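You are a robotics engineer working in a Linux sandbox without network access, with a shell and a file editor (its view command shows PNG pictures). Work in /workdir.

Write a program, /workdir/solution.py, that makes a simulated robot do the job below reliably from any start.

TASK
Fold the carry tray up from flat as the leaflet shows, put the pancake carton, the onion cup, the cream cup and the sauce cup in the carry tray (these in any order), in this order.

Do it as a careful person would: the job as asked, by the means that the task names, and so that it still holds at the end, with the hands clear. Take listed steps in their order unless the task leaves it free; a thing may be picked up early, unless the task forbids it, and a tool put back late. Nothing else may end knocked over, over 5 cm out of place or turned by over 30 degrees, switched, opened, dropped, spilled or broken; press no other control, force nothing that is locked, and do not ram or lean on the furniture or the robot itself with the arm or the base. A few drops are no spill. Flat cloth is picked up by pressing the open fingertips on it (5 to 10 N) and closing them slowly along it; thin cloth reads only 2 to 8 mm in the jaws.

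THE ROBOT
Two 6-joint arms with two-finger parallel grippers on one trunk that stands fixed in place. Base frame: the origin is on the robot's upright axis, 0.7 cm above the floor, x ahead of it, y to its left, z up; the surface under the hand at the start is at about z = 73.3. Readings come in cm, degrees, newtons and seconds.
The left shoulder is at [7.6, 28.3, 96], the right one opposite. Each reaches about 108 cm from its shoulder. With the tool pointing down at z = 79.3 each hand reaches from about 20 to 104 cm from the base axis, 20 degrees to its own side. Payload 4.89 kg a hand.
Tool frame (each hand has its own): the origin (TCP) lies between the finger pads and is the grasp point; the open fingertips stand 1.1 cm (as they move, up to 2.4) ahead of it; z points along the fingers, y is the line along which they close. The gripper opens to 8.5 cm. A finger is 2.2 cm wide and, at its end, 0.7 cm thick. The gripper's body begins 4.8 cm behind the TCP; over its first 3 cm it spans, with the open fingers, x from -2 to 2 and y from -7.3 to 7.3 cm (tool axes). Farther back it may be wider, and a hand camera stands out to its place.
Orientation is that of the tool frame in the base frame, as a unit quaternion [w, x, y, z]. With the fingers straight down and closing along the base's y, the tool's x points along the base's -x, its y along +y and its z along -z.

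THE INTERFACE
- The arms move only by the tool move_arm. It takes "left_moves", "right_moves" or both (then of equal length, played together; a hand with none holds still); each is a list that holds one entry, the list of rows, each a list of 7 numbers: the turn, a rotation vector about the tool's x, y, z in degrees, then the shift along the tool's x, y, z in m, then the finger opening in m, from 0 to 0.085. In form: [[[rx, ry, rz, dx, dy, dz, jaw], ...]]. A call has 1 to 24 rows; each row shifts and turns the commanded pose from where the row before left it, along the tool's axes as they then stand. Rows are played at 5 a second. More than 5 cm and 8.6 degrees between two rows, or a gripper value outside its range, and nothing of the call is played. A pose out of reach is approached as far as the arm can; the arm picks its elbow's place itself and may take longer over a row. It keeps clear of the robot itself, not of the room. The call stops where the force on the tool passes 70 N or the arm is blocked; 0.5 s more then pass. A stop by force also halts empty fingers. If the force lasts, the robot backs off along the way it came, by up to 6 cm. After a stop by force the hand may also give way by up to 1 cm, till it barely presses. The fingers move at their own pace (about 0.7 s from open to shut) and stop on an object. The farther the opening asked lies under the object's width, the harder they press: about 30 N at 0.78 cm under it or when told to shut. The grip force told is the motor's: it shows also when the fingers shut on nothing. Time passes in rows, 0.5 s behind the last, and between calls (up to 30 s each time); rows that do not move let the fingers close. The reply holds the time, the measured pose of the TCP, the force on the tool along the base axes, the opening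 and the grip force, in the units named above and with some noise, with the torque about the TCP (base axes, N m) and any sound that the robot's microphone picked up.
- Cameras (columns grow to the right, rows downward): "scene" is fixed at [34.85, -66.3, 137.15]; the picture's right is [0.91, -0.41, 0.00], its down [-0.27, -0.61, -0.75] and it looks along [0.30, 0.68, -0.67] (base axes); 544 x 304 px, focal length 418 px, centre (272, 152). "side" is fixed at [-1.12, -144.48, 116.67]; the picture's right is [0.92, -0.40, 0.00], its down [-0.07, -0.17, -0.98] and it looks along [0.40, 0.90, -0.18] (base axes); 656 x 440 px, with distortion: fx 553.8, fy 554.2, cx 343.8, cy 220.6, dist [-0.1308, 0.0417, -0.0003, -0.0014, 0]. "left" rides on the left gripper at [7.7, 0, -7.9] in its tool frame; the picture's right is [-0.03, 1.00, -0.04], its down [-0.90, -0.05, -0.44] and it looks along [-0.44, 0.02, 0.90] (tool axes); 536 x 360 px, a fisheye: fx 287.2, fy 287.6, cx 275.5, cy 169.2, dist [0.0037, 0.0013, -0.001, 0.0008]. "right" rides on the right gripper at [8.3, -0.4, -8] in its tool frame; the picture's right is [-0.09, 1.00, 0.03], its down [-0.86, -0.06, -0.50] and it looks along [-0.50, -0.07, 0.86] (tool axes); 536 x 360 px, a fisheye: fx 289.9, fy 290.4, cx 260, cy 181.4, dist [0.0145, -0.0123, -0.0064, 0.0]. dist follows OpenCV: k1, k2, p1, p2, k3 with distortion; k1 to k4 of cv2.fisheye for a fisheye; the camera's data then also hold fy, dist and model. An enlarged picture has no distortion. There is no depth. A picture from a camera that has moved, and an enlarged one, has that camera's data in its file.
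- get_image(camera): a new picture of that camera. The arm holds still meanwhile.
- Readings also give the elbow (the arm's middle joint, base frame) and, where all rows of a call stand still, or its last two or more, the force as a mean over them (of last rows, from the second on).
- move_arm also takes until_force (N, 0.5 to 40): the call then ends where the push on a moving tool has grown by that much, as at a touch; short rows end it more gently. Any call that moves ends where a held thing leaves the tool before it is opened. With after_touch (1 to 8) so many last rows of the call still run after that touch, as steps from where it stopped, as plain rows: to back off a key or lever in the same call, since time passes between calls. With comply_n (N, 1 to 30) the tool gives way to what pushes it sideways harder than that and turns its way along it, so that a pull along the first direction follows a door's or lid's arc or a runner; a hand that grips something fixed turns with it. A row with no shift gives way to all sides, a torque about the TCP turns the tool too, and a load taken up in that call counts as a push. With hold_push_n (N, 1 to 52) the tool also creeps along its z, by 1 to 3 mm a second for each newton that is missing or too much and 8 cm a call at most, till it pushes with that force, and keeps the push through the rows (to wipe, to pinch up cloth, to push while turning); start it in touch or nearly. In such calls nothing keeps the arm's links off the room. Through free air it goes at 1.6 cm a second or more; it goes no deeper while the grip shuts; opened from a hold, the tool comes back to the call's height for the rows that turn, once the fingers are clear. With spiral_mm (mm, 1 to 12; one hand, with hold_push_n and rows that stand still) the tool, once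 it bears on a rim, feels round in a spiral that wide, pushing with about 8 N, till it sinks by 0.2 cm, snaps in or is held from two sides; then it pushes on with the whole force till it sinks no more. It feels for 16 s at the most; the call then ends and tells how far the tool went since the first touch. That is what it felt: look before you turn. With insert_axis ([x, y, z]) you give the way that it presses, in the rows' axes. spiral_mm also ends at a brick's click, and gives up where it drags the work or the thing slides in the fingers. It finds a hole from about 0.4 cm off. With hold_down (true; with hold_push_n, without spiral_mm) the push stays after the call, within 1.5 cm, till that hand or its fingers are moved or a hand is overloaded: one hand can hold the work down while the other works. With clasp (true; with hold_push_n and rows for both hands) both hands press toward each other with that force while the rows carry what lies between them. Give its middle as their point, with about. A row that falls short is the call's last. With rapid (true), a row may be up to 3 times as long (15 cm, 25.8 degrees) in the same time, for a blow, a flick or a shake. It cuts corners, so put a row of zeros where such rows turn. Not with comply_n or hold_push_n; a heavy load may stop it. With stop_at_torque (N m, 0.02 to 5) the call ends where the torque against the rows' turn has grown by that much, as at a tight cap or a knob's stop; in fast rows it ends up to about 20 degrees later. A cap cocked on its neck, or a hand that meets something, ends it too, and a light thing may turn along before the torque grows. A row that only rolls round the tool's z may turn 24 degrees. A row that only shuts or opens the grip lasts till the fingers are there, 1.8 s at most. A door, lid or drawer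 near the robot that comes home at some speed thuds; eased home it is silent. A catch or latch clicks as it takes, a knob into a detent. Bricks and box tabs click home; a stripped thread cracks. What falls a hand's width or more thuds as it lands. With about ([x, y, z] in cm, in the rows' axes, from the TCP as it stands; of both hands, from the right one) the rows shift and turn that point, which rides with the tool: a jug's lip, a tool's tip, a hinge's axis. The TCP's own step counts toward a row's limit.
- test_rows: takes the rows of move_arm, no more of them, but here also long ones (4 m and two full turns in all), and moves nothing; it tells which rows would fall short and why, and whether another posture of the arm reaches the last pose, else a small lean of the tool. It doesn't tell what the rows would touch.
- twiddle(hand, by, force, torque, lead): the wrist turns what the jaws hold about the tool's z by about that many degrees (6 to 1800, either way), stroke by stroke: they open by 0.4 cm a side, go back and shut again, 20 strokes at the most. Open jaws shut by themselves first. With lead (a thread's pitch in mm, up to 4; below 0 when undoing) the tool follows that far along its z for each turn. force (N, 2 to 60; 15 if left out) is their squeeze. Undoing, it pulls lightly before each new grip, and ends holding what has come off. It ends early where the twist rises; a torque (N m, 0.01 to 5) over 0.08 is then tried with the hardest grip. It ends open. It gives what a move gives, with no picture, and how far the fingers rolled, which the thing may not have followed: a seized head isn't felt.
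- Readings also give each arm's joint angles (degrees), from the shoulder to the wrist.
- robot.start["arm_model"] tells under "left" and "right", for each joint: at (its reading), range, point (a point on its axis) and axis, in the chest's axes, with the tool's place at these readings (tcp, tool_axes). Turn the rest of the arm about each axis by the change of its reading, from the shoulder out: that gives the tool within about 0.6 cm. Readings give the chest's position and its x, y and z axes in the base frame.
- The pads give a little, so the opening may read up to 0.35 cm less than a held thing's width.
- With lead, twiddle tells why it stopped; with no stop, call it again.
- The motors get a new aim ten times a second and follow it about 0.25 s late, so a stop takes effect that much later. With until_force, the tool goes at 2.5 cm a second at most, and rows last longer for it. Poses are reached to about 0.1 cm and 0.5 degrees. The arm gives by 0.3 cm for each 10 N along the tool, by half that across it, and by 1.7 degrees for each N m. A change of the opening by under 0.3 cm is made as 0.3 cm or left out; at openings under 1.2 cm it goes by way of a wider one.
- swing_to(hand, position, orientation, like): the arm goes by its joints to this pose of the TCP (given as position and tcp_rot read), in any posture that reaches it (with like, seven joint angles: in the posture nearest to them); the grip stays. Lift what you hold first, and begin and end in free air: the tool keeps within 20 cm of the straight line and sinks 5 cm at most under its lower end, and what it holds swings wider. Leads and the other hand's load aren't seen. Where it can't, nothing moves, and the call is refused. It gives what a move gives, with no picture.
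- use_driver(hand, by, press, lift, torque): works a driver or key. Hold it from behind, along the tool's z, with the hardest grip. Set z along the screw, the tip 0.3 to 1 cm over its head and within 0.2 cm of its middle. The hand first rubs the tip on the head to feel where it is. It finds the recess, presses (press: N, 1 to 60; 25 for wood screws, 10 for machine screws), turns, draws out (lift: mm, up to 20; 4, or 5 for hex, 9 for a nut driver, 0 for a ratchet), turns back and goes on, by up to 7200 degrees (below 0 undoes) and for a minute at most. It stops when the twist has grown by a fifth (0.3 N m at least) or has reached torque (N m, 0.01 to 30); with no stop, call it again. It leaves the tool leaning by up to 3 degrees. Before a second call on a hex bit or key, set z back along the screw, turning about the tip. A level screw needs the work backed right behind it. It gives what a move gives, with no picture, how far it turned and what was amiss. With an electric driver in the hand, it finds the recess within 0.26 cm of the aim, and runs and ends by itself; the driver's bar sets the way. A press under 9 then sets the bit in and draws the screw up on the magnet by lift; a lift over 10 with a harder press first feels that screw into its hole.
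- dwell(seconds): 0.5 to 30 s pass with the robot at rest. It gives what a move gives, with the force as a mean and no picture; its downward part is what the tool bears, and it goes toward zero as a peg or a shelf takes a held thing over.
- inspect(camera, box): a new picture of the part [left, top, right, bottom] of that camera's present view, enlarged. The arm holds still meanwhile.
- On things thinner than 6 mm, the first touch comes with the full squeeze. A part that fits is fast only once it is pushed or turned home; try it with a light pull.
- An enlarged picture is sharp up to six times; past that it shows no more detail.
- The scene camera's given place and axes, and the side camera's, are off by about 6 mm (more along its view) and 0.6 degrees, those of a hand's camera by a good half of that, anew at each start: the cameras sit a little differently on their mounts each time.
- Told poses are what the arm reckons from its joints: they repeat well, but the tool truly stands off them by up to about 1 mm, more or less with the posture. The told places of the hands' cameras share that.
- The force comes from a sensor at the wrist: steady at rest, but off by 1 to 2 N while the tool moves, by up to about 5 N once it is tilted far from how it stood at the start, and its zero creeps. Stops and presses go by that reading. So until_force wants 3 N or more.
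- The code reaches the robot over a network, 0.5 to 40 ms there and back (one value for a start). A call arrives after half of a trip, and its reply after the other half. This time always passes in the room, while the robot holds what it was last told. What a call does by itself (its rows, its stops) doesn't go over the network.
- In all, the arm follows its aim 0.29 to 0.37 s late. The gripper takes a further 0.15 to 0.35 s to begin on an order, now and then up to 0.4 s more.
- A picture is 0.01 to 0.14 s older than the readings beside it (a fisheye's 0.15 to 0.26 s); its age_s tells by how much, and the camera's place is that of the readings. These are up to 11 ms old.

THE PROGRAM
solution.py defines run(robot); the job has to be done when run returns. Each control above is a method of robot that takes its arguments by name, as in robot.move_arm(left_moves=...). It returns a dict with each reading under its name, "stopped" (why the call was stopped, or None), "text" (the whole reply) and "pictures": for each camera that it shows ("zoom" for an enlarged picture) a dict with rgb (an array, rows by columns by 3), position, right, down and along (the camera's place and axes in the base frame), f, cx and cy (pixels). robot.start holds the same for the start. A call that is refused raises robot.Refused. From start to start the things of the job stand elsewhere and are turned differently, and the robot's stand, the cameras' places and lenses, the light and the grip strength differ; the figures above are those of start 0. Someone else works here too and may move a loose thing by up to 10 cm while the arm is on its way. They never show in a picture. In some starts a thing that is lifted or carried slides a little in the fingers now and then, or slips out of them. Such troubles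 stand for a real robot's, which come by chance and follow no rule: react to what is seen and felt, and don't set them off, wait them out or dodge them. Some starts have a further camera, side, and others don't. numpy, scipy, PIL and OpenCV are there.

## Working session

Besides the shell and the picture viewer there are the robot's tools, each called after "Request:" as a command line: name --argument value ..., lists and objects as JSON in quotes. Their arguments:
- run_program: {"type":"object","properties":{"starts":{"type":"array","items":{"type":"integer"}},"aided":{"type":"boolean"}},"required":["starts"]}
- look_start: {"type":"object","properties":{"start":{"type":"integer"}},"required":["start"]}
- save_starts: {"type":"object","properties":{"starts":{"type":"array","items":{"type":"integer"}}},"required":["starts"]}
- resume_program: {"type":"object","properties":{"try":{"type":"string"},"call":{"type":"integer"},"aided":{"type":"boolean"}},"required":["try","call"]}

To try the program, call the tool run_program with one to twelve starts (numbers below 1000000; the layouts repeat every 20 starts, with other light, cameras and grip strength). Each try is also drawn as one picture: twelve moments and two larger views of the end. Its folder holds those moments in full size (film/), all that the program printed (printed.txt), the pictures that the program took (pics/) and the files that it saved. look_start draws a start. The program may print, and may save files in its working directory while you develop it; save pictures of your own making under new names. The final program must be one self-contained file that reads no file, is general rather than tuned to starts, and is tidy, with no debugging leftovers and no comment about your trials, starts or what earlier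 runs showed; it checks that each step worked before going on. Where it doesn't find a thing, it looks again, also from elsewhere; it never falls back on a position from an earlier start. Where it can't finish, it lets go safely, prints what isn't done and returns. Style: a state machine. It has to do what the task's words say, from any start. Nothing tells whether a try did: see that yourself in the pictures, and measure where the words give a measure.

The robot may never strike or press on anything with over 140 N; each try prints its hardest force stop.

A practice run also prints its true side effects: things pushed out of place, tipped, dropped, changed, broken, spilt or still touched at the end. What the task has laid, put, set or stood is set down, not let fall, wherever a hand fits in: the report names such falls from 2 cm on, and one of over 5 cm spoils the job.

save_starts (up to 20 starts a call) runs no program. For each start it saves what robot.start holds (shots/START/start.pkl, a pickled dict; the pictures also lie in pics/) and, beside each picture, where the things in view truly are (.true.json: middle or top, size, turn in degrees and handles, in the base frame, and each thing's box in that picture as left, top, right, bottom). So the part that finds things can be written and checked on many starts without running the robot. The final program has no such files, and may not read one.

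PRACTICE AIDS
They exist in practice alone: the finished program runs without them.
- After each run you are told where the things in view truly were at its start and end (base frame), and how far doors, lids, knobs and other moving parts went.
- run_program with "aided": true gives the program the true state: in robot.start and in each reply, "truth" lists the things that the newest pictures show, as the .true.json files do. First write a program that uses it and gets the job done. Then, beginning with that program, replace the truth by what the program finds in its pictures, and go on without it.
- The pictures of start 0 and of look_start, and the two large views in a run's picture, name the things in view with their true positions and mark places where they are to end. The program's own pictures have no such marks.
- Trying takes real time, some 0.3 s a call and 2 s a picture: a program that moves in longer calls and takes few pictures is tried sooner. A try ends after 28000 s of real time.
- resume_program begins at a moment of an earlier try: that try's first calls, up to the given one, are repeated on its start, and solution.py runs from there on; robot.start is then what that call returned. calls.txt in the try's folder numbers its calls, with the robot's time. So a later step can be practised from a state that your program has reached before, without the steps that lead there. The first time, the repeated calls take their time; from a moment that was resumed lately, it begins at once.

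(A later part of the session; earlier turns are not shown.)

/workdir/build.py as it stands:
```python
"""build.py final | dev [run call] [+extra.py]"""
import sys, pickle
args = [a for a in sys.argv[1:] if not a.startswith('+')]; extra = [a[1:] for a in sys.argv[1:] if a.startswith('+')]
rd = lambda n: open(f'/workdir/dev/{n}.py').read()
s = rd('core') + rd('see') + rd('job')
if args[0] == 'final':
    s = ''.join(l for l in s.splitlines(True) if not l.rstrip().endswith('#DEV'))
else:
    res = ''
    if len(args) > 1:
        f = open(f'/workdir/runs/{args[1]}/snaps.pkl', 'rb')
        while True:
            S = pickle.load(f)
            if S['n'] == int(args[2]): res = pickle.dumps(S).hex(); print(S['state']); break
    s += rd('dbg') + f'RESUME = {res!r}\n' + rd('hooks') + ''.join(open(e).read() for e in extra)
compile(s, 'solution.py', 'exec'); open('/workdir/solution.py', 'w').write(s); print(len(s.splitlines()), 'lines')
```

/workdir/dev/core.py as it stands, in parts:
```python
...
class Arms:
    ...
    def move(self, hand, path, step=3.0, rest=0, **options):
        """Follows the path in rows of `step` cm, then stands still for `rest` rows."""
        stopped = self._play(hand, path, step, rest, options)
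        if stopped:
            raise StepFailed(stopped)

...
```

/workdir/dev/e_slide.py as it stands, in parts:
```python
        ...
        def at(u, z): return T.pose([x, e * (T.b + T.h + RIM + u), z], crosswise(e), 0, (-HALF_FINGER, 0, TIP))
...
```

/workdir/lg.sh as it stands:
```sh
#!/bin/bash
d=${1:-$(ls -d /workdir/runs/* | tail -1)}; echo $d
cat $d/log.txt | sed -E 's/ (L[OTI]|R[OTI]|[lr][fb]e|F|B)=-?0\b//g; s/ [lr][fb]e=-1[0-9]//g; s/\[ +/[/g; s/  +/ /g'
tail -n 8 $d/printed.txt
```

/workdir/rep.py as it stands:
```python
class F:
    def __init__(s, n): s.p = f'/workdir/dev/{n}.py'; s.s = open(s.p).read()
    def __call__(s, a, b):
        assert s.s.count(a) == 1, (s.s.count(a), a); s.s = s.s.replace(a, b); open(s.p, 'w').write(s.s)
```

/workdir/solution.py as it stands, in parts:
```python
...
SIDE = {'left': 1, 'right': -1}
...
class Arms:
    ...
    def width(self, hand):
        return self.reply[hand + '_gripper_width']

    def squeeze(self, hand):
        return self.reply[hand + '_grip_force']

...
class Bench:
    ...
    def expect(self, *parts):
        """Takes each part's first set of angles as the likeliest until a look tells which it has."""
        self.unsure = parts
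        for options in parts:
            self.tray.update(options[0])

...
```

```bash
cd /workdir && python3 - <<'EOF'
from rep import F
r=F('job')
r("""        arms.move(hand, [at(edge + 0.9, z), at(radius, z)], 0.25, rest=3)
""","""        # The fingertip skims the table and bears down only at the edge, so that it does not drag.
        arms.move(hand, [at(edge + 0.7, 0.08), at(edge + 0.1, 0.05), at(radius, z)], 0.25, rest=3)
""")
EOF
for d in runs/040*; do echo "$d: "; ./lg.sh $d | grep -E "roll_end \[.* w (0\.[89]|1\.[0-4])" | cut -c1-120; done
```

```text
runs/040_start21: 
437 l #158 roll_end [4.32 9.36 1.25] F [1. -5.8 1.2] w 1.12 6.1 LT=54 LI=122 T=(50.8, 24.6, -82.0) 
588 r #216 roll_end [-4.3 -9.36 1.23] F [0.6 7.1 2.1] w 0.99 1.9 RT=57 RI=122 
654 r #239 roll_end [-4.26 -9.16 1.37] F [0. 10. 1.1] w 1.09 4.3 RT=54 RI=123 T=(50.7, 24.7, -82.0) stopped in row 5 (ri
655 r #240 roll_end [-4.27 -9.24 1.34] F [1. 7.8 0. ] w 0.96 1.9 RT=57 stopped in row 4 (right hand): the held thing lef
656 r #241 roll_end [-4.26 -9.35 1.31] F [0.7 8.8 0.4] w 1.06 4.4 
runs/040_start23: 
392 l #132 roll_end [4.38 9.19 1.38] F [2. -6.7 2.4] w 1.12 6.1 F=86 RT=53 RI=123 T=(59.4, -17.7, 103.0) 
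536 r #188 roll_end [-4.28 -9.2 1.3 ] F [1.4 6. 3.1] w 1.17 6.9 LT=51 LI=124 
runs/040_start25: 
416 r #144 roll_end [4.31 -10.09 1.27] F [2.2 5.3 1.6] w 1.2 5.2 RT=52 RI=123 T=(59.1, -20.1, -126.0) stopped in row 8 (
418 r #145 roll_end [4.31 -10.19 1.21] F [2.1 2.7 -0.5] w 0.96 3.8 RT=58 RI=121 stopped in row 1 (right hand): the held 
419 r #146 roll_end [4.3 -10.25 1.21] F [2. 5.4 -1.2] w 0.96 3.0 
563 l #203 roll_end [-4.17 10.26 1.45] F [1.9 -3.1 4.5] w 1.04 7.7 LT=54 LI=123 
runs/040_start26: 
395 r #133 roll_end [4.27 -8.83 1.24] F [-1.3 5.8 1.5] w 1.12 7.8 RT=53 RI=123 
540 l #188 roll_end [-4.25 8.82 1.4 ] F [1.3 -8.2 4. ] w 1.16 8.8 LT=50 LI=125 
runs/040_start28: 
524 r #183 roll_end [4.25 -9.9 1.31] F [-2.1 0.9 3.4] w 0.92 16.0 B=86 RT=58 RI=121 
666 l #237 roll_end [-4.24 9.86 1.35] F [0.7 -0.7 4.1] w 0.96 12.4 LT=56 LI=123 
runs/040_start30: 
431 r #156 roll_end [4.31 -9.45 1.38] F [2.7 2.3 -1.4] w 1.32 12.1 RT=46 RI=126 T=(56.0, 5.4, -93.0) stopped in row 3 (r
433 r #157 roll_end [4.33 -9.6 1.3 ] F [1.8 6.6 0.9] w 1.08 6.6 RT=54 RI=123 
579 l #212 roll_end [-4.22 9.55 1.26] F [0.6 -9.2 0.9] w 1.2 9.1 LT=48 LI=126 
runs/040_start31: 
412 l #140 roll_end [4.31 9.51 1.17] F [-0.9 -2.6 1.1] w 1.16 8.6 LT=52 stopped in row 8 (left hand): the held thing lef
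413 l #141 roll_end [4.32 9.63 1.13] F [-0.9 -2.7 0. ] w 0.93 8.4 LT=58 LI=121 
556 r #196 roll_end [-4.26 -9.28 1.36] F [0.6 3.9 5.2] w 1.48 17.5 RT=42 RI=129 stopped in row 8 (right hand): the held 
561 r #198 roll_end [-4.35 -9.46 1.18] F [1.6 4.8 1. ] w 1.16 4.5 RT=52 RI=124 stopped in row 8 (right hand): the held t
562 r #199 roll_end [-4.31 -9.57 1.14] F [0.1 4.6 0.2] w 0.99 3.0 RT=57 RI=121 
runs/040_start32: 
386 r #134 roll_end [4.33 -8.44 1.4 ] F [0.5 4.8 2.4] w 1.12 6.6 RT=52 RI=123 
527 l #189 roll_end [4.33 8.52 1.24] F [2. -7. 3.2] w 1.12 8.1 LT=52 LI=124 
runs/040_start34: 
390 l #133 roll_end [4.28 9.51 1.21] F [-1. -2.5 0.4] w 1.05 5.6 LT=56 LI=122 
538 r #189 roll_end [-4.32 -9.35 1.19] F [1.2 4.1 3.9] w 1.23 6.6 RT=50 RI=124 stopped in row 8 (right hand): the held t
540 r #190 roll_end [-4.31 -9.43 1.15] F [-0.1 4.1 0.6] w 1.05 7.4 RT=55 T=(64.6, 3.8, -86.0) 
runs/040_start36: 
418 l #141 roll_end [4.3 9.54 1.29] F [1.6 -0.1 0.8] w 1.47 5.6 LT=46 
421 l #142 roll_end [4.29 9.77 1.2 ] F [0.2 -4. 0.6] w 1.05 5.8 B=86 LT=56 LI=121 T=(63.2, -4.3, -71.0) stopped in row 8
422 l #143 roll_end [4.29 9.79 1.2 ] F [0.2 -3.5 0.2] w 1.01 4.2 LT=58 
574 r #201 roll_end [-4.26 -9.73 1.27] F [2.2 5. 1.4] w 1.05 8.0 RT=55 RI=123 
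runs/040_start38: 
431 r #156 roll_end [4.32 -9.31 1.26] F [2.3 6.7 1.5] w 1.12 5.6 LT=54 LI=123 
578 l #214 roll_end [-4.27 9.38 1.19] F [2.1 -6.3 0.8] w 1.21 7.8 RT=50 RI=125 
runs/040_start39: 
385 l #133 roll_end [4.29 9.49 1.2 ] F [-0.1 -4.7 1.9] w 1.15 9.8 RT=52 RI=124 stopped in row 8 (left hand): the held th
386 l #134 roll_end [4.3 9.54 1.19] F [-1.1 -2.9 -0.3] w 1.07 7.6 F=86 RT=54 RI=122 
600 r #223 roll_end [-4.28 -9.72 1.37] F [1.3 0.7 6.7] w 1.07 11.1 LT=52 LI=124 
```

```bash
cd /workdir && python3 - <<'EOF'
from rep import F
r=F('job')
r("if arms.squeeze(hand) < 3 or arms.width(hand) > 1.8:","if arms.squeeze(hand) < 1.2 or arms.width(hand) > 1.8:")
EOF
cat dev/see.py; python3 build.py final; python3 -m pyflakes solution.py 2>&1 | head; awk 'length>125{print FILENAME": "FNR": "length}' solution.py; grep -n -E "open\(|truth|pickle|#DEV|print" solution.py
```

```text
class Shape:
    """A thing on the table: the middle of its foot, its turn, its half sizes a, b along its x, y, and its height h.

    `ink` weighs the logarithms of red, green and blue so that the sum falls at the thing's outline.
    """

    def __init__(self, ink, centre, yaw, a, b, h):
        self.ink, self.centre, self.yaw, self.a, self.b, self.h = ink, np.array(centre, float), yaw, a, b, h
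        self.folds = {}

    @property
    def axes(self):
        return rot('z', self.yaw)

    @property
    def values(self):
        return dict(zip('xyz', self.centre), yaw=self.yaw, a=self.a, b=self.b, h=self.h) | self.folds

    def update(self, values):
        values = self.values | values
        self.centre = np.array([values.pop(key) for key in 'xyz'])
        self.yaw, self.a, self.b, self.h = (values.pop(key) for key in ('yaw', 'a', 'b', 'h'))
        self.folds = values
        return self

    def tone(self, rgb):
        return np.log(rgb) @ self.ink

    def world(self, p):
        return self.centre + np.asarray(p, float) @ self.axes.T

    def local(self, p):
        return (np.asarray(p, float) - self.centre) @ self.axes

    def pose(self, p, R, jaw=0.0, at=(0, 0, TIP)):
        """The hand's pose that brings its point `at` to this thing's point p."""
        R = self.axes @ R
        return self.world(p) - R @ np.array(at, float), R, jaw

    def clearance(self, points):
        """The least level distance of the points from this thing."""
        return np.linalg.norm(np.maximum(np.abs(self.local(points)[:, :2]) - [self.a, self.b], 0), axis=1).min()


class Tray(Shape):
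    """The card with its fold angles. Its x runs to the back wall, its y to the left end."""

    def __init__(self, centre):
        super().__init__((1, -1, 0), centre, 0.0, 7.5, 10.0, 5.1)
        self.folds = {(part, s): 0.0 for s in (1, -1) for part in ('wall', 'outer', 'rim', 'inner')}
        self.folds.update({('ear', s, e): 0.0 for s in (1, -1) for e in (1, -1)})

    def solids(self):
        """The corners of each panel."""
        a, b, h, solids = self.a, self.b, self.h, []

        def panel(origin, across, along, corners):
            middle = origin + np.array(corners) @ [across, along]
            half = np.cross(across, along) * CARD / 2
            solids.append(self.world(np.vstack([middle + half, middle - half]) + UP * CARD / 2))

        def strip(near, far, length, start=0.0):
            return [(-near, start), (near, start), (far, length), (-far, length)]

        ex, ey, _ = np.eye(3)
        panel(-b * ey, ex, ey, strip(a, a, 2 * b))
        for s in (1, -1):
            t = self.folds['wall', s]
            rise, inward = s * cs(t) * ex + sn(t) * UP, -s * sn(t) * ex + cs(t) * UP
            panel(s * a * ex, ey, rise, strip(b - 0.35, b - 0.35, h))
            for e in (1, -1):
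                t, tip = self.folds['ear', s, e], a - 0.35
                panel(s * a * ex + e * (b - 0.35) * ey, rise, e * cs(t) * ey + sn(t) * inward,
                      [(0.35, 0), (h - 0.2, 0), (h - 0.5, 0.65 * tip), (h - 1.8, tip), (0.7, tip), (0.35, tip - 0.4)])
        for e in (1, -1):
            origin, t = e * b * ey, 0
            for part, near, far, length in (('outer', a + 0.15, a + 0.15, h), ('rim', a - 0.25, a - 0.25, RIM),
                                            ('inner', a - 0.25, a - 0.5, h - 0.2)):
                t += self.folds[part, e]
                along = e * cs(t) * ey + sn(t) * UP
                panel(origin, ex, along, strip(near, far, length))
                origin = origin + length * along
            for s in (1, -1):
                panel(origin + s * 0.53 * a * ex, ex, along, strip(0.18 * a, 0.16 * a, 0.3, -0.5))
        return solids


class Carton(Shape):
    """A box whose x runs along its length."""

    @classmethod
    def spot(cls, ink, view, around):
        """The likeliest carton in the view, roughly, or None."""
        step = 0.25
        grid = level_grid(around + 3 * UP, 32, step)
        rgb = view.colours(grid)
        rgb /= np.nanmedian(rgb, (0, 1))
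        glossy = rgb[..., 0] > np.maximum(1.65, 1.12 * rgb[..., 1])
        tone = np.nan_to_num(np.log(rgb) @ ink)
        mask = glossy | (tone > 0.55) & (rgb[..., 0] > 0.6)
        mask = ndimage.binary_fill_holes(ndimage.binary_closing(ndimage.binary_opening(mask), iterations=2))
        labels, _ = ndimage.label(mask)
        blobs = [labels == k for k in np.flatnonzero(np.abs(np.bincount(labels.ravel()) * step ** 2 - 65) < 38)]
        blob = max(blobs, key=lambda each: tone[each].mean(), default=None)
        if blob is None or np.percentile(tone[blob], 93) < 0.7:
            return None
        middle, (length, width), yaw = cv2.minAreaRect(grid[blob][:, :2].astype(np.float32))
        return cls(ink, [*middle, around[2]], yaw + 90 * (width > length), 4.4, 2.7, 4.0)

    def tone(self, rgb):
        """Where a lamp's glare whitens the top, its brightness counts in place of its colour."""
        return np.maximum(super().tone(rgb), 3 * np.log(rgb[..., 0]) - 0.3)

    def solids(self):
        return [self.world(list(product((-self.a, self.a), (-self.b, self.b), (0, self.h))))]

    def refine(self, views):
        """Fits the carton to the views; tells whether they show it."""
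        share = fit(self, views, dict(x=2, y=2, yaw=20, a=0.3, b=0.2, h=0.15), (1.6, 1.0, 0.5, 0.3))
        return share > 0.5 and 3.5 < self.a < 5.5 and 2.1 < self.b < 3.4


class Cup(Shape):
    """A cup of radius b, known by the white label within the coloured rim of its lid."""

    LABEL = 0.815

    @classmethod
    def spot(cls, ink, view, around):
        """The likeliest cup in the view, roughly, or None."""
        step, height, best, found = 0.2, 3.4, 0.13, None
        grid = level_grid(around + height * UP, 32, step)
        rgb = view.colours(grid)
        tone = np.log(rgb) @ ink
        label = np.log(cv2.blur(np.nan_to_num(rgb, nan=1), (11, 11)))
        white = label @ [-1, 0, 1] > np.nanmedian(np.log(rgb) @ [-1, 0, 1]) - 0.45

        def ring(radius):
            return np.sort([np.roll(tone, np.rint(np.array([cs(t), sn(t)]) * radius / step).astype(int), (0, 1))
                            for t in range(0, 360, 30)], axis=0)

        level = np.where(white, np.minimum(label @ ink, ring(3.3)[7]), np.nan)
        for radius in (1.9, 2.1, 2.3):
            score = np.nan_to_num(level - ring(radius)[-3])
            if score.max() > best:
                best = score.max()
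                found = cls(ink, grid.reshape(-1, 3)[score.argmax()] - height * UP, 0.0, 0.0, radius + 0.25, height)
        return found

    def solids(self):
        radius = self.LABEL * self.b
        return [self.world([(radius * cs(t), radius * sn(t), self.h) for t in range(0, 360, 15)])]

    def refine(self, views):
        """Fits the cup to the views; tells whether they show it."""
        return fit(self, views, dict(x=1, y=1, b=0.3, h=0.2), (0.6, 0.3, 0.3)) > 0.6 and 1.9 < self.b < 2.9

    def clearance(self, points):
        return np.linalg.norm(self.local(points)[:, :2], axis=1).min() - self.b


class View:
    """A picture of a hand camera; `mount` holds that camera's shift and turn off its told place."""

    def __init__(self, picture, mount, blinds):
        self.picture, self.mount = picture, mount
        self.rgb = cv2.GaussianBlur(picture['rgb'].astype(np.float32), (0, 0), 0.7) + 2
        hidden = np.zeros(self.rgb.shape[:2], np.uint8)
        for corners in blinds:
            cv2.fillConvexPoly(hidden, cv2.convexHull(self.pixels(corners).astype(np.int32)), 1)
        self.rgb[hidden > 0] = np.nan
        self.rgb /= np.nanmedian(self.rgb[::4, ::4], (0, 1))

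    def frame(self):
        axes = np.array([self.picture[key] for key in ('right', 'down', 'along')]).T
        turn = Rotation.from_rotvec(self.mount[3:], degrees=True).as_matrix()
        return self.picture['position'] + axes @ self.mount[:3], axes @ turn

    def rays(self, points):
        eye, axes = self.frame()
        return unit((points - eye) @ axes)

    def pixels(self, points):
        rays, lens = self.rays(points), self.picture
        angle = np.arccos(np.clip(rays[..., 2:], -0.2, 1))
        angle = angle * np.polyval([*lens['dist'][::-1], 1], angle ** 2)
        return unit(rays[..., :2]) * angle * [lens['f'], lens['fy']] + [lens['cx'], lens['cy']]

    def colours(self, grid):
        """The colours seen toward a grid of points; NaN where the picture does not show them."""
        return cv2.remap(self.rgb, self.pixels(grid).astype(np.float32), None, cv2.INTER_LINEAR,
                         borderValue=(np.nan,) * 3)

    def outline(self, shape):
        """Points on the shape's outline: their weights on its corners, their casts on the table, their normals."""
        solids, eye = shape.solids(), self.frame()[0]
        sight = np.vstack(solids) - eye
        cast = eye + sight * (shape.centre[2] - eye[2]) / sight[:, 2:]
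        first, hulls, weights, normals = 0, [], [], []
        for solid in solids:
            flat = cast[first:first + len(solid), :2].astype(np.float32)
            hull = first + cv2.convexHull(flat, returnPoints=False)[:, 0]
            first += len(solid)
            sides = cast[np.roll(hull, -1)] - cast[hull]
            outward = unit(np.cross(sides, UP))
            hulls.append((cast[hull], outward))
            for i, j, side, normal in zip(hull, np.roll(hull, -1), sides, outward):
                count = int(np.linalg.norm(side) / 0.5 + 0.3)
                for t in (np.arange(count) + 0.5) / max(count, 1):
                    weights.append(np.bincount([i, j], [1 - t, t], len(cast)))
                    normals.append(normal)
        weights, normals = np.reshape(weights, (-1, len(cast))), np.reshape(normals, (-1, 3))
        points, free = weights @ cast, np.ones(len(weights), bool)
        for gap, (corners, outward) in product((0.05, 0.3, 0.6), hulls):
            free &= ((points + gap * normals) @ outward.T - (corners * outward).sum(1)).max(1) > 0
        return weights[free], points[free], normals[free]

    def takes_in(self, shape):
        """Tells whether nearly all of the shape's outline lies in the picture."""
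        points = self.outline(shape)[1]
        return len(points) > 0 and np.isfinite(self.colours(points[None])).mean() > 0.88

    def support(self, shape, gap):
        """How well the picture bears out the shape's outline, give or take `gap`."""
        _, points, normals = self.outline(shape)
        inside, outside = shape.tone(self.colours(np.array([points - gap * normals, points + gap * normals])))
        return votes(inside, outside)

    def edges(self, shape, span):
        """Finds the thing's edge within `span` of the shape's outline.

        Returns the weights of the points found, the planes of sight that they lie in, and the number looked for.
        """
        weights, points, normals = self.outline(shape)
        if len(points) < 8:
            return weights[:0], normals[:0], 0
        half, offsets, along = 7, np.arange(-span - 0.6, span + 0.61, 0.05), np.cross(UP, normals)
        grid = points[:, None] + offsets[:, None] * normals[:, None]
        rgb = np.mean([self.colours(grid + shift * along[:, None]) for shift in (-0.15, 0, 0.15)], 0)
        shown = np.isfinite(rgb).all((1, 2))
        if shown.sum() < 8:
            return weights[:0], normals[:0], 0
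        weights, points, normals, along, rgb = (each[shown] for each in (weights, points, normals, along, rgb))
        tone = shape.tone(rgb)
        low = np.median(ndimage.uniform_filter1d(tone, half).min(1))
        share = np.clip((tone - low) / max(np.median(tone[:, :half]) - low, 0.15), -0.1, 1.1)
        drop = ndimage.correlate1d(share, np.r_[np.ones(half), 0, -np.ones(half)] / half)
        best = np.argmax(np.where(np.abs(offsets) <= span, drop - 0.05 * np.abs(offsets), -2), 1)[:, None]
        rows, near = np.arange(len(best))[:, None], best + np.arange(-4, 5)
        found = (drop[rows, best][:, 0] > 0.33) & (share[rows, best + np.arange(4, 10)].mean(1) < 0.6)
        slope = np.maximum(-np.gradient(share * np.sqrt(rgb[..., 1]), axis=1), 0)[rows, near] ** 2 + 1e-9
        spots = points + normals * ((slope * offsets[near]).sum(1) / slope.sum(1) + 0.04)[:, None]
        planes = unit(np.cross(self.rays(spots), along @ self.frame()[1]))
        self.debug = points, spots, found  #DEV
        return weights[found], planes[found], len(found)


def level_grid(centre, radius, step):
    line = np.arange(-radius, radius + step / 2, step)
    return centre + np.stack(np.meshgrid(line, line, [0], indexing='ij'), -1)[:, :, 0]


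def votes(inside, outside):
    """Counts for each pair of tones that falls as at an edge, and against each that does not."""
    return np.nansum(np.clip((inside - outside) / 0.16, 0, 1) - 0.4, 0)


def search(shape, views, turns, radius, gap):
    """Shifts the shape by up to `radius`, and turns it, to where the views bear its outline out clearly best."""
    step, start, best = 0.4, shape.values, (-np.inf, {})
    grid = level_grid(shape.centre, radius + 40, step)
    tones = [shape.tone(view.colours(grid)).astype(np.float32).ravel() for view in views]
    count = int(radius / step)
    shifts = np.array(list(product(range(-count, count + 1), repeat=2)))
    for turn in turns:
        shape.yaw = start['yaw'] + turn
        score = 8.0 * (turn == 0) * (np.abs(shifts).max(1) == 0)
        for view, tone in zip(views, tones):
            _, points, normals = view.outline(shape)
            cells = [np.rint((points + side * normals - grid[0, 0]) / step).astype(int) @ [len(grid), 1, 0]
                     for side in (-gap, gap)]
            score += votes(*(tone.take(each[:, None] + shifts @ [len(grid), 1], mode='clip') for each in cells))
        if score.max() > best[0]:
            x, y = shape.centre[:2] + step * shifts[score.argmax()]
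            best = score.max(), dict(x=x, y=y, yaw=shape.yaw)
    shape.update(best[1])


def fit(shape, views, doubts, spans, mounts=()):
    """Fits the shape's values named in `doubts`, and the given camera mounts, to the edges seen.

    Returns the share of the outline that agrees with the pictures.
    """
    prior = np.array([shape.values[key] for key in doubts] + [0.0] * 6 * len(mounts))
    scale = np.array(list(doubts.values()) + [0.4] * 6 * len(mounts))
    x = np.concatenate([np.zeros(len(doubts)), *mounts]) / scale

    def misses(x):
        values = prior + x * scale
        shape.update(dict(zip(doubts, values)))
        for mount, value in zip(mounts, values[len(doubts):].reshape(-1, 6)):
            mount[:] = value
        corners = np.vstack(shape.solids())
        return np.concatenate([view.picture['f'] * (view.rays(weights @ corners) * planes).sum(1)
                               for view, (weights, planes, _) in zip(views, edges)])

    for span in spans:
        edges = [view.edges(shape, span) for view in views]
        for soft in (8 * span, 4 * span, 2 * span):
            miss = misses(x)
            slopes = np.array([(misses(x + 1e-4 * each) - miss) / 1e-4 for each in np.eye(len(x))])
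            weighted = slopes / (1 + (miss / soft) ** 2) / 4
            x = x - np.linalg.solve(weighted @ slopes.T + np.eye(len(x)), weighted @ miss + x)
        miss = misses(x)
    fit.miss = miss; fit.share = (np.abs(miss) < 6 * span).sum() / max(sum(count for _, _, count in edges), 20)  #DEV
    return (np.abs(miss) < 6 * spans[-1]).sum() / max(sum(count for _, _, count in edges), 20)


ITEMS = {'onion cup': (Cup, (-1.0, 1.0, 0.0)), 'pancake carton': (Carton, (0.3, 0.7, -1.0)),
         'cream cup': (Cup, (0.45, 0.45, -0.9)), 'sauce cup': (Cup, (0.75, -1.4, 0.65))}
1196 lines
python3.13: No module named pyflakes
solution.py: 729: 126
1079:                print(f'{state.name}: {problem}')
1083:                    print('Not done:', self.undone())
```

```bash
cd /workdir && sed -n 727,730p solution.py && python3 - <<'EOF'
from rep import F
r=F('job')
r("""        tray, e = self.tray, SIDE[hand]
        self.bench.expect(*[[{('ear', s, e): t} for t in (tray.folds['ear', s, e], 85, *range(-48, 30, 3))] for s in (1, -1)])
""","""        tray, e, unfolded = self.tray, SIDE[hand], range(-48, 30, 3)
        self.bench.expect(*[[{('ear', s, e): t} for t in (tray.folds['ear', s, e], 85, *unfolded)] for s in (1, -1)])
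""")
r("for t in (85, *range(-48, 30, 3))] for s in angles])","for t in (85, *unfolded)] for s in angles])")
EOF
python3 build.py final; cp solution.py tmp/final_v1.py
```

```text
    def ears(self, hand):
        tray, e = self.tray, SIDE[hand]
        self.bench.expect(*[[{('ear', s, e): t} for t in (tray.folds['ear', s, e], 85, *range(-48, 30, 3))] for s in (1, -1)])
        self.bench.look(hand)
1196 lines
```

Request:
run_program --starts '[100,101,102,104,105,107,108,109,113,115,117,119]'

```text
start 100: the program ran to its end; ended at 764 s after 311 calls; force stops 0; side effects: none; picture: runs/043_start100/film.png
truly, at the start (base frame, cm): carry tray middle [65.0, -2.0, 73.5], turned -67.0 degrees; pancake carton middle [58.3, 34.9, 75.4], turned -18.0 degrees; carry tray inside top [65.4, -1.8, 73.6], turned -67.0 degrees; onion cup middle [68.7, 35.0, 74.9], turned -116.0 degrees; cream cup middle [52.0, -25.2, 74.9], turned -137.0 degrees; sauce cup middle [67.7, -28.5, 74.9], turned -86.0 degrees; carry tray left back ear middle [69.2, 14.4, 73.5], turned to 0.0 degrees (shut 90.0, open 0.0); carry tray left inner wall middle [57.8, 15.5, 73.5], turned to 0.0 degrees (shut 90.0, open 0.0); carry tray left wall top middle [58.9, 12.8, 73.5], turned to 0.0 degrees (shut 90.0, open 0.0); carry tray left outer wall middle [60.0, 10.1, 73.5], turned to 0.0 degrees (shut 90.0, open 0.0); carry tray right front ear middle [60.8, -18.3, 73.5], turned to 0.0 degrees (shut 90.0, open 0.0); carry tray right inner wall middle [72.3, -19.4, 73.5], turned to 0.0 degrees (shut 90.0, open 0.0); carry tray right wall top middle [71.1, -16.7, 73.5], turned to 0.0 degrees (shut 90.0, open 0.0); leaflet middle [95.4, 11.5, 86.6], turned -77.0 degrees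; carry tray right outer wall middle [70.0, -14.0, 73.5], turned to 0.0 degrees (shut 90.0, open 0.0); carry tray back wall middle [74.5, 2.0, 73.5], turned to 0.0 degrees (shut 90.0, open 0.0)
truly, at the end (base frame, cm): carry tray middle [64.9, -1.9, 73.5], turned -69.0 degrees; pancake carton middle [63.6, -5.4, 75.7], turned -69.0 degrees; carry tray inside top [65.3, -1.7, 73.6], turned -69.0 degrees; onion cup middle [60.9, 1.6, 75.2], turned -165.0 degrees; cream cup middle [67.0, 2.8, 75.2], turned -156.0 degrees; sauce cup middle [70.0, -3.8, 75.2], turned -106.0 degrees; carry tray right wall top middle [68.5, -11.3, 78.6], turned to 93.4 degrees (shut 90.0, open 0.0); carry tray left wall top middle [61.3, 7.6, 78.6], turned to 93.4 degrees (shut 90.0, open 0.0); carry tray right outer wall middle [68.7, -11.6, 76.1], turned to 89.5 degrees (shut 90.0, open 0.0); carry tray left outer wall middle [61.2, 7.9, 76.1], turned to 89.5 degrees (shut 90.0, open 0.0); carry tray right front ear middle [64.5, -12.8, 76.0], turned to 89.6 degrees (shut 90.0, open 0.0); carry tray left front ear middle [57.3, 6.0, 76.0], turned to 89.6 degrees (shut 90.0, open 0.0); carry tray right inner wall middle [68.4, -10.9, 76.1], turned to 85.8 degrees (shut 90.0, open 0.0); carry tray left inner wall middle [61.4, 7.2, 76.1], turned to 85.8 degrees (shut 90.0, open 0.0); carry tray right back ear middle [72.5, -9.8, 76.0], turned to 89.6 degrees (shut 90.0, open 0.0); carry tray left back ear middle [65.3, 9.1, 76.0], turned to 89.6 degrees (shut 90.0, open 0.0)
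truly, parts that move: carry tray left back ear turns from 90 (shut) to 0 (open) degrees: 0 at the start, -26 to 144.9 on the way, 89.6 at the end; carry tray left inner wall turns from 90 (shut) to 0 (open) degrees: 0 at the start, 0 to 132.3 on the way, 85.8 at the end; carry tray left wall top turns from 90 (shut) to 0 (open) degrees: 0 at the start, 0 to 95.1 on the way, 93.4 at the end; carry tray left outer wall turns from 90 (shut) to 0 (open) degrees: 0 at the start, -0.1 to 90.5 on the way, 89.5 at the end; carry tray right front ear turns from 90 (shut) to 0 (open) degrees: 0 at the start, -23.5 to 141.7 on the way, 89.6 at the end; carry tray right inner wall turns from 90 (shut) to 0 (open) degrees: 0 at the start, 0 to 137.9 on the way, 85.8 at the end; carry tray right wall top turns from 90 (shut) to 0 (open) degrees: 0 at the start, 0 to 95.1 on the way, 93.4 at the end; carry tray right outer wall turns from 90 (shut) to 0 (open) degrees: 0 at the start, 0 to 90.6 on the way, 89.5 at the end

start 101: the program ran to its end; ended at 749 s after 320 calls; force stops 0; side effects: none; picture: runs/043_start101/film.png
truly, at the start (base frame, cm): carry tray middle [51.2, 24.8, 74.0], turned -82.0 degrees; pancake carton middle [42.1, 48.8, 75.9], turned 174.0 degrees; carry tray inside top [51.5, 24.8, 74.1], turned -82.0 degrees; onion cup middle [58.5, 52.2, 75.5], turned -94.0 degrees; cream cup middle [55.4, -8.6, 75.5], turned -37.0 degrees; sauce cup middle [66.3, -9.8, 75.5], turned -56.0 degrees; carry tray right inner wall middle [53.8, 6.6, 74.0], turned to 0.0 degrees (shut 90.0, open 0.0); carry tray right wall top middle [53.4, 9.5, 74.0], turned to 0.0 degrees (shut 90.0, open 0.0); carry tray right outer wall middle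 [53.0, 12.4, 74.0], turned to 0.0 degrees (shut 90.0, open 0.0); carry tray left inner wall middle [48.5, 43.0, 74.0], turned to 0.0 degrees (shut 90.0, open 0.0); carry tray right back ear middle [62.3, 13.7, 74.0], turned to 0.0 degrees (shut 90.0, open 0.0); carry tray left wall top middle [48.9, 40.1, 74.0], turned to 0.0 degrees (shut 90.0, open 0.0); carry tray right front ear middle [43.7, 11.0, 74.0], turned to 0.0 degrees (shut 90.0, open 0.0); carry tray left back ear middle [58.7, 38.5, 74.0], turned to 0.0 degrees (shut 90.0, open 0.0); carry tray left outer wall middle [49.4, 37.1, 74.0], turned to 0.0 degrees (shut 90.0, open 0.0); carry tray left front ear middle [40.1, 35.8, 74.0], turned to 0.0 degrees (shut 90.0, open 0.0)
truly, at the end (base frame, cm): carry tray middle [50.8, 24.6, 74.0], turned -83.0 degrees; pancake carton middle [49.2, 21.7, 76.2], turned 98.0 degrees; carry tray inside top [51.2, 24.6, 74.1], turned -83.0 degrees; onion cup middle [48.4, 29.0, 75.8], turned -150.0 degrees; cream cup middle [54.0, 28.6, 75.8], turned -63.0 degrees; sauce cup middle [55.1, 21.7, 75.8], turned -82.0 degrees; carry tray right wall top middle [52.0, 15.2, 79.3], turned to 93.6 degrees (shut 90.0, open 0.0); carry tray left wall top middle [49.6, 34.0, 79.3], turned to 93.3 degrees (shut 90.0, open 0.0); carry tray right outer wall middle [52.1, 14.9, 76.6], turned to 89.5 degrees (shut 90.0, open 0.0); carry tray left outer wall middle [49.6, 34.3, 76.6], turned to 89.5 degrees (shut 90.0, open 0.0); carry tray right front ear middle [48.3, 14.7, 76.5], turned to 89.6 degrees (shut 90.0, open 0.0); carry tray right inner wall middle [52.0, 15.6, 76.6], turned to 85.7 degrees (shut 90.0, open 0.0); carry tray left front ear middle [45.9, 33.5, 76.5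], turned to 89.6 degrees (shut 90.0, open 0.0); carry tray left inner wall middle [49.7, 33.6, 76.6], turned to 85.9 degrees (shut 90.0, open 0.0); carry tray right back ear middle [55.8, 15.7, 76.5], turned to 89.6 degrees (shut 90.0, open 0.0); carry tray left back ear middle [53.4, 34.5, 76.5], turned to 89.6 degrees (shut 90.0, open 0.0)
truly, parts that move: carry tray right inner wall turns from 90 (shut) to 0 (open) degrees: 0 at the start, 0 to 138.3 on the way, 85.7 at the end; carry tray right wall top turns from 90 (shut) to 0 (open) degrees: 0 at the start, 0 to 95.1 on the way, 93.6 at the end; carry tray right outer wall turns from 90 (shut) to 0 (open) degrees: 0 at the start, 0 to 90.6 on the way, 89.5 at the end; carry tray left inner wall turns from 90 (shut) to 0 (open) degrees: 0 at the start, 0 to 132.1 on the way, 85.9 at the end; carry tray right back ear turns from 90 (shut) to 0 (open) degrees: 0 at the start, -27.9 to 146.3 on the way, 89.6 at the end; carry tray left wall top turns from 90 (shut) to 0 (open) degrees: 0 at the start, 0 to 95.2 on the way, 93.3 at the end; carry tray right front ear turns from 90 (shut) to 0 (open) degrees: 0 at the start, -25.3 to 141.7 on the way, 89.6 at the end; carry tray left back ear turns from 90 (shut) to 0 (open) degrees: 0 at the start, -27.9 to 144.2 on the way, 89.6 at the end

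start 102: the program ran to its end; ended at 736 s after 301 calls; force stops 0; side effects: none; picture: runs/043_start102/film.png
truly, at the start (base frame, cm): carry tray middle [66.2, 5.0, 73.3], turned -69.0 degrees; pancake carton middle [66.1, 35.5, 75.2], turned -136.0 degrees; carry tray inside top [66.6, 5.1, 73.5], turned -69.0 degrees; onion cup middle [76.8, 32.5, 74.9], turned -49.0 degrees; cream cup middle [65.4, -30.4, 74.9], turned -93.0 degrees; sauce cup middle [73.9, -28.8, 74.9], turned -96.0 degrees; carry tray right front ear middle [61.8, -11.4, 73.3], turned to 0.0 degrees (shut 90.0, open 0.0); carry tray left inner wall middle [59.4, 22.8, 73.3], turned to 0.0 degrees (shut 90.0, open 0.0); carry tray left wall top middle [60.4, 20.1, 73.3], turned to 0.0 degrees (shut 90.0, open 0.0); carry tray left back ear middle [70.6, 21.3, 73.3], turned to 0.0 degrees (shut 90.0, open 0.0); carry tray left outer wall middle [61.5, 17.4, 73.3], turned to 0.0 degrees (shut 90.0, open 0.0); carry tray front wall middle [56.8, 1.4, 73.3], turned to 0.0 degrees (shut 90.0, open 0.0); carry tray right wall top middle [72.0, -10.2, 73.3], turned to 0.0 degrees (shut 90.0, open 0.0); carry tray right inner wall middle [73.0, -12.9, 73.3], turned to 0.0 degrees (shut 90.0, open 0.0); carry tray right outer wall middle [70.9, -7.5, 73.3], turned to 0.0 degrees (shut 90.0, open 0.0); carry tray left front ear middle [52.0, 14.2, 73.3], turned to 0.0 degrees (shut 90.0, open 0.0)
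truly, at the end (base frame, cm): carry tray middle [66.2, 4.7, 73.3], turned -70.0 degrees; pancake carton middle [64.7, 1.3, 75.5], turned 110.0 degrees; carry tray inside top [66.5, 4.9, 73.5], turned -70.0 degrees; onion cup middle [62.1, 8.5, 75.2], turned -99.0 degrees; cream cup middle [68.2, 9.3, 75.2], turned -113.0 degrees; sauce cup middle [70.8, 2.6, 75.2], turned -117.0 degrees; carry tray right wall top middle [69.7, -5.1, 78.5], turned to 93.5 degrees (shut 90.0, open 0.0); carry tray left wall top middle [62.6, 14.5, 78.5], turned to 93.7 degrees (shut 90.0, open 0.0); carry tray right outer wall middle [69.8, -5.4, 75.9], turned to 89.5 degrees (shut 90.0, open 0.0); carry tray left outer wall middle [62.5, 14.8, 75.9], turned to 89.5 degrees (shut 90.0, open 0.0); carry tray right front ear middle [65.8, -6.5, 75.8], turned to 89.6 degrees (shut 90.0, open 0.0); carry tray left front ear middle [58.7, 13.1, 75.8], turned to 89.6 degrees (shut 90.0, open 0.0); carry tray right inner wall middle [69.6, -4.7, 75.9], turned to 85.7 degrees (shut 90.0, open 0.0); carry tray left inner wall middle [62.7, 14.2, 75.9], turned to 85.5 degrees (shut 90.0, open 0.0); carry tray right back ear middle [73.6, -3.6, 75.8], turned to 89.6 degrees (shut 90.0, open 0.0); carry tray left back ear middle [66.5, 15.9, 75.8], turned to 89.6 degrees (shut 90.0, open 0.0)
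truly, parts that move: carry tray right front ear turns from 90 (shut) to 0 (open) degrees: 0 at the start, -24.5 to 143.4 on the way, 89.6 at the end; carry tray left inner wall turns from 90 (shut) to 0 (open) degrees: 0 at the start, 0 to 133.1 on the way, 85.5 at the end; carry tray left wall top turns from 90 (shut) to 0 (open) degrees: 0 at the start, 0 to 95.2 on the way, 93.7 at the end; carry tray left back ear turns from 90 (shut) to 0 (open) degrees: 0 at the start, -26.8 to 143.5 on the way, 89.6 at the end; carry tray left outer wall turns from 90 (shut) to 0 (open) degrees: 0 at the start, 0 to 90.5 on the way, 89.5 at the end; carry tray front wall turns from 90 (shut) to 0 (open) degrees: 0 at the start, 0 to 144.9 on the way, 89.3 at the end; carry tray right wall top turns from 90 (shut) to 0 (open) degrees: 0 at the start, 0 to 95.2 on the way, 93.5 at the end; carry tray right inner wall turns from 90 (shut) to 0 (open) degrees: 0 at the start, 0 to 139.6 on the way, 85.7 at the end

start 104: the program ran to its end; ended at 797 s after 341 calls; force stops 0; side effects: none; picture: runs/043_start104/film.png
truly, at the start (base frame, cm): carry tray middle [67.4, 5.1, 74.2], turned -55.0 degrees; pancake carton middle [62.1, 46.7, 76.0], turned -65.0 degrees; carry tray inside top [67.7, 5.4, 74.4], turned -55.0 degrees; onion cup middle [69.8, 39.7, 75.9], turned -113.0 degrees; cream cup middle [58.4, -17.5, 75.9], turned -89.0 degrees; sauce cup middle [72.6, -21.9, 75.9], turned -52.0 degrees; carry tray right front ear middle [66.8, -11.8, 74.2], turned to 0.0 degrees (shut 90.0, open 0.0); carry tray right inner wall middle [78.2, -10.5, 74.2], turned to 0.0 degrees (shut 90.0, open 0.0); carry tray right wall top middle [76.6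, -8.1, 74.2], turned to 0.0 degrees (shut 90.0, open 0.0); carry tray right outer wall middle [74.9, -5.6, 74.2], turned to 0.0 degrees (shut 90.0, open 0.0); carry tray left inner wall middle [56.5, 20.7, 74.2], turned to 0.0 degrees (shut 90.0, open 0.0); carry tray left wall top middle [58.2, 18.3, 74.2], turned to 0.0 degrees (shut 90.0, open 0.0); carry tray front wall middle [58.9, -0.8, 74.2], turned to 0.0 degrees (shut 90.0, open 0.0); carry tray left back ear middle [68.0, 22.1, 74.2], turned to 0.0 degrees (shut 90.0, open 0.0); carry tray left outer wall middle [59.9, 15.9, 74.2], turned to 0.0 degrees (shut 90.0, open 0.0); carry tray right back ear middle [83.5, -0.2, 74.2], turned to 0.0 degrees (shut 90.0, open 0.0)
truly, at the end (base frame, cm): carry tray middle [67.1, 5.0, 74.2], turned -56.0 degrees; pancake carton middle [66.6, 1.1, 76.3], turned -56.0 degrees; carry tray inside top [67.5, 5.3, 74.4], turned -56.0 degrees; onion cup middle [62.1, 7.7, 76.2], turned -155.0 degrees; cream cup middle [67.9, 9.9, 76.2], turned -102.0 degrees; sauce cup middle [72.3, 3.9, 76.2], turned -65.0 degrees; carry tray left wall top middle [61.4, 13.5, 79.5], turned to 93.5 degrees (shut 90.0, open 0.0); carry tray right wall top middle [72.9, -3.4, 79.5], turned to 93.4 degrees (shut 90.0, open 0.0); carry tray left outer wall middle [61.3, 13.7, 76.9], turned to 89.5 degrees (shut 90.0, open 0.0); carry tray right outer wall middle [73.0, -3.7, 76.9], turned to 89.5 degrees (shut 90.0, open 0.0); carry tray left front ear middle [57.9, 11.0, 76.8], turned to 89.6 degrees (shut 90.0, open 0.0); carry tray left inner wall middle [61.7, 13.1, 76.9], turned to 85.7 degrees (shut 90.0, open 0.0); carry tray right front ear middle [69.3, -5.8, 76.8], turned to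 89.6 degrees (shut 90.0, open 0.0); carry tray right inner wall middle [72.6, -3.1, 76.9], turned to 85.8 degrees (shut 90.0, open 0.0); carry tray left back ear middle [65.0, 15.9, 76.8], turned to 89.6 degrees (shut 90.0, open 0.0); carry tray right back ear middle [76.4, -1.0, 76.8], turned to 89.6 degrees (shut 90.0, open 0.0)
truly, parts that move: carry tray right front ear turns from 90 (shut) to 0 (open) degrees: 0 at the start, -24.1 to 141.8 on the way, 89.6 at the end; carry tray right inner wall turns from 90 (shut) to 0 (open) degrees: 0 at the start, 0 to 136.3 on the way, 85.8 at the end; carry tray right wall top turns from 90 (shut) to 0 (open) degrees: 0 at the start, -0.1 to 95.2 on the way, 93.4 at the end; carry tray right outer wall turns from 90 (shut) to 0 (open) degrees: 0 at the start, 0 to 90.6 on the way, 89.5 at the end; carry tray left inner wall turns from 90 (shut) to 0 (open) degrees: 0 at the start, 0 to 132.2 on the way, 85.7 at the end; carry tray left wall top turns from 90 (shut) to 0 (open) degrees: 0 at the start, -0.2 to 95.1 on the way, 93.5 at the end; carry tray front wall turns from 90 (shut) to 0 (open) degrees: 0 at the start, 0 to 144.8 on the way, 89.3 at the end; carry tray left back ear turns from 90 (shut) to 0 (open) degrees: 0 at the start, -27.4 to 144.7 on the way, 89.6 at the end
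FETCH: the pancake carton is no longer where it was

start 105: the program ran to its end; ended at 734 s after 303 calls; force stops 0; side effects: none; picture: runs/043_start105/film.png
truly, at the start (base frame, cm): carry tray middle [59.7, -20.3, 74.4], turned -126.0 degrees; pancake carton middle [65.8, 16.9, 76.2], turned -23.0 degrees; carry tray inside top [60.0, -20.6, 74.5], turned -126.0 degrees; onion cup middle [80.4, 10.4, 75.9], turned -68.0 degrees; cream cup middle [44.7, -48.5, 75.9], turned -75.0 degrees; sauce cup middle [61.7, -51.7, 75.9], turned -113.0 degrees; carry tray left front ear middle [59.5, -3.1, 74.4], turned to 0.0 degrees (shut 90.0, open 0.0); carry tray left inner wall middle [71.0, -4.8, 74.4], turned to 0.0 degrees (shut 90.0, open 0.0); carry tray left wall top middle [69.3, -7.1, 74.4], turned to 0.0 degrees (shut 90.0, open 0.0); carry tray left outer wall middle [67.6, -9.5, 74.4], turned to 0.0 degrees (shut 90.0, open 0.0); carry tray right inner wall middle [48.3, -35.9, 74.4], turned to 0.0 degrees (shut 90.0, open 0.0); carry tray right wall top middle [50.0, -33.5, 74.4], turned to 0.0 degrees (shut 90.0, open 0.0); carry tray right outer wall middle [51.8, -31.1, 74.4], turned to 0.0 degrees (shut 90.0, open 0.0); carry tray right back ear middle [59.8, -37.6, 74.4], turned to 0.0 degrees (shut 90.0, open 0.0); carry tray right front ear middle [43.2, -25.4, 74.4], turned to 0.0 degrees (shut 90.0, open 0.0); carry tray front wall middle [51.2, -14.2, 74.4], turned to 0.0 degrees (shut 90.0, open 0.0)
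truly, at the end (base frame, cm): carry tray middle [59.6, -20.2, 74.4], turned -125.0 degrees; pancake carton middle [56.0, -21.1, 76.5], turned -124.0 degrees; carry tray inside top [59.9, -20.5, 74.5], turned -125.0 degrees; onion cup middle [60.2, -15.0, 76.2], turned -145.0 degrees; cream cup middle [64.4, -19.0, 76.2], turned -122.0 degrees; sauce cup middle [60.3, -25.0, 76.2], turned -160.0 degrees; carry tray right wall top middle [53.7, -28.8, 79.6], turned to 93.5 degrees (shut 90.0, open 0.0); carry tray left wall top middle [65.5, -11.7, 79.6], turned to 93.3 degrees (shut 90.0, open 0.0); carry tray right outer wall middle [53.5, -29.1, 77.1], turned to 89.5 degrees (shut 90.0, open 0.0); carry tray left outer wall middle [65.7, -11.4, 77.1], turned to 89.5 degrees (shut 90.0, open 0.0); carry tray right front ear middle [50.1, -26.3, 76.9], turned to 89.6 degrees (shut 90.0, open 0.0); carry tray right inner wall middle [53.9, -28.5, 77.0], turned to 85.8 degrees (shut 90.0, open 0.0); carry tray left front ear middle [61.9, -9.2, 76.9], turned to 89.6 degrees (shut 90.0, open 0.0); carry tray left inner wall middle [65.3, -12.0, 77.0], turned to 85.9 degrees (shut 90.0, open 0.0); carry tray right back ear middle [57.2, -31.3, 76.9], turned to 89.6 degrees (shut 90.0, open 0.0); carry tray left back ear middle [69.1, -14.2, 76.9], turned to 89.6 degrees (shut 90.0, open 0.0)
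truly, parts that move: carry tray left front ear turns from 90 (shut) to 0 (open) degrees: 0 at the start, -27.1 to 141.4 on the way, 89.6 at the end; carry tray left inner wall turns from 90 (shut) to 0 (open) degrees: 0 at the start, 0 to 139.1 on the way, 85.9 at the end; carry tray left wall top turns from 90 (shut) to 0 (open) degrees: 0 at the start, 0 to 95.1 on the way, 93.3 at the end; carry tray left outer wall turns from 90 (shut) to 0 (open) degrees: 0 at the start, 0 to 90.6 on the way, 89.5 at the end; carry tray right inner wall turns from 90 (shut) to 0 (open) degrees: 0 at the start, 0 to 132.3 on the way, 85.8 at the end; carry tray right wall top turns from 90 (shut) to 0 (open) degrees: 0 at the start, -0.2 to 95 on the way, 93.5 at the end; carry tray right outer wall turns from 90 (shut) to 0 (open) degrees: 0 at the start, 0 to 90.5 on the way, 89.5 at the end; carry tray right back ear turns from 90 (shut) to 0 (open) degrees: 0 at the start, -27.9 to 144.8 on the way, 89.6 at the end

start 107: the program ran to its end; ended at 770 s after 317 calls; force stops 0; side effects: none; picture: runs/043_start107/film.png
truly, at the start (base frame, cm): carry tray middle [68.6, 7.6, 74.1], turned -53.0 degrees; pancake carton middle [61.5, 34.9, 75.9], turned 177.0 degrees; carry tray inside top [69.0, 7.9, 74.3], turned -53.0 degrees; onion cup middle [74.3, 37.3, 75.8], turned -124.0 degrees; cream cup middle [62.7, -28.2, 75.8], turned -109.0 degrees; sauce cup middle [80.8, -22.4, 75.8], turned -99.0 degrees; carry tray left inner wall middle [58.1, 21.7, 74.1], turned to 0.0 degrees (shut 90.0, open 0.0); carry tray left wall top middle [59.8, 19.5, 74.1], turned to 0.0 degrees (shut 90.0, open 0.0); carry tray left outer wall middle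 [61.5, 17.3, 74.1], turned to 0.0 degrees (shut 90.0, open 0.0); carry tray left back ear middle [69.4, 24.1, 74.1], turned to 0.0 degrees (shut 90.0, open 0.0); carry tray right front ear middle [67.9, -8.8, 74.1], turned to 0.0 degrees (shut 90.0, open 0.0); carry tray left front ear middle [52.7, 11.6, 74.1], turned to 0.0 degrees (shut 90.0, open 0.0); carry tray front wall middle [60.2, 1.3, 74.1], turned to 0.0 degrees (shut 90.0, open 0.0); carry tray back wall middle [77.1, 14.0, 74.1], turned to 0.0 degrees (shut 90.0, open 0.0); carry tray right outer wall middle [75.8, -2.0, 74.1], turned to 0.0 degrees (shut 90.0, open 0.0); carry tray right wall top middle [77.5, -4.2, 74.1], turned to 0.0 degrees (shut 90.0, open 0.0)
truly, at the end (base frame, cm): carry tray middle [68.5, 7.6, 74.1], turned -54.0 degrees; pancake carton middle [68.1, 4.0, 76.2], turned 126.0 degrees; carry tray inside top [68.8, 7.9, 74.3], turned -54.0 degrees; onion cup middle [63.7, 10.3, 76.1], turned -166.0 degrees; cream cup middle [69.3, 12.6, 76.1], turned -121.0 degrees; sauce cup middle [73.3, 6.6, 76.1], turned -108.0 degrees; carry tray right wall top middle [73.8, 0.2, 79.1], turned to 93.4 degrees (shut 90.0, open 0.0); carry tray left wall top middle [63.1, 15.1, 79.1], turned to 93.6 degrees (shut 90.0, open 0.0); carry tray right outer wall middle [74.0, -0.1, 76.6], turned to 89.4 degrees (shut 90.0, open 0.0); carry tray left outer wall middle [62.9, 15.4, 76.6], turned to 89.4 degrees (shut 90.0, open 0.0); carry tray right front ear middle [70.2, -2.5, 76.5], turned to 89.6 degrees (shut 90.0, open 0.0); carry tray left front ear middle [59.4, 12.4, 76.5], turned to 89.6 degrees (shut 90.0, open 0.0); carry tray right inner wall middle [73.6, 0.5, 76.6], turned to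 85.8 degrees (shut 90.0, open 0.0); carry tray left inner wall middle [63.3, 14.8, 76.6], turned to 85.6 degrees (shut 90.0, open 0.0); carry tray right back ear middle [77.5, 2.8, 76.5], turned to 89.6 degrees (shut 90.0, open 0.0); carry tray left back ear middle [66.7, 17.7, 76.5], turned to 89.6 degrees (shut 90.0, open 0.0)
truly, parts that move: carry tray left inner wall turns from 90 (shut) to 0 (open) degrees: 0 at the start, 0 to 132.4 on the way, 85.6 at the end; carry tray left wall top turns from 90 (shut) to 0 (open) degrees: 0 at the start, 0 to 95.1 on the way, 93.6 at the end; carry tray left outer wall turns from 90 (shut) to 0 (open) degrees: 0 at the start, -0.1 to 90.6 on the way, 89.4 at the end; carry tray left back ear turns from 90 (shut) to 0 (open) degrees: 0 at the start, -27.9 to 143.8 on the way, 89.6 at the end; carry tray right front ear turns from 90 (shut) to 0 (open) degrees: 0 at the start, -25.8 to 143.4 on the way, 89.6 at the end; carry tray left front ear turns from 90 (shut) to 0 (open) degrees: 0 at the start, -25.8 to 143.2 on the way, 89.6 at the end; carry tray front wall turns from 90 (shut) to 0 (open) degrees: 0 at the start, 0 to 145.3 on the way, 89.3 at the end; carry tray back wall turns from 90 (shut) to 0 (open) degrees: 0 at the start, 0 to 146.3 on the way, 89.3 at the end

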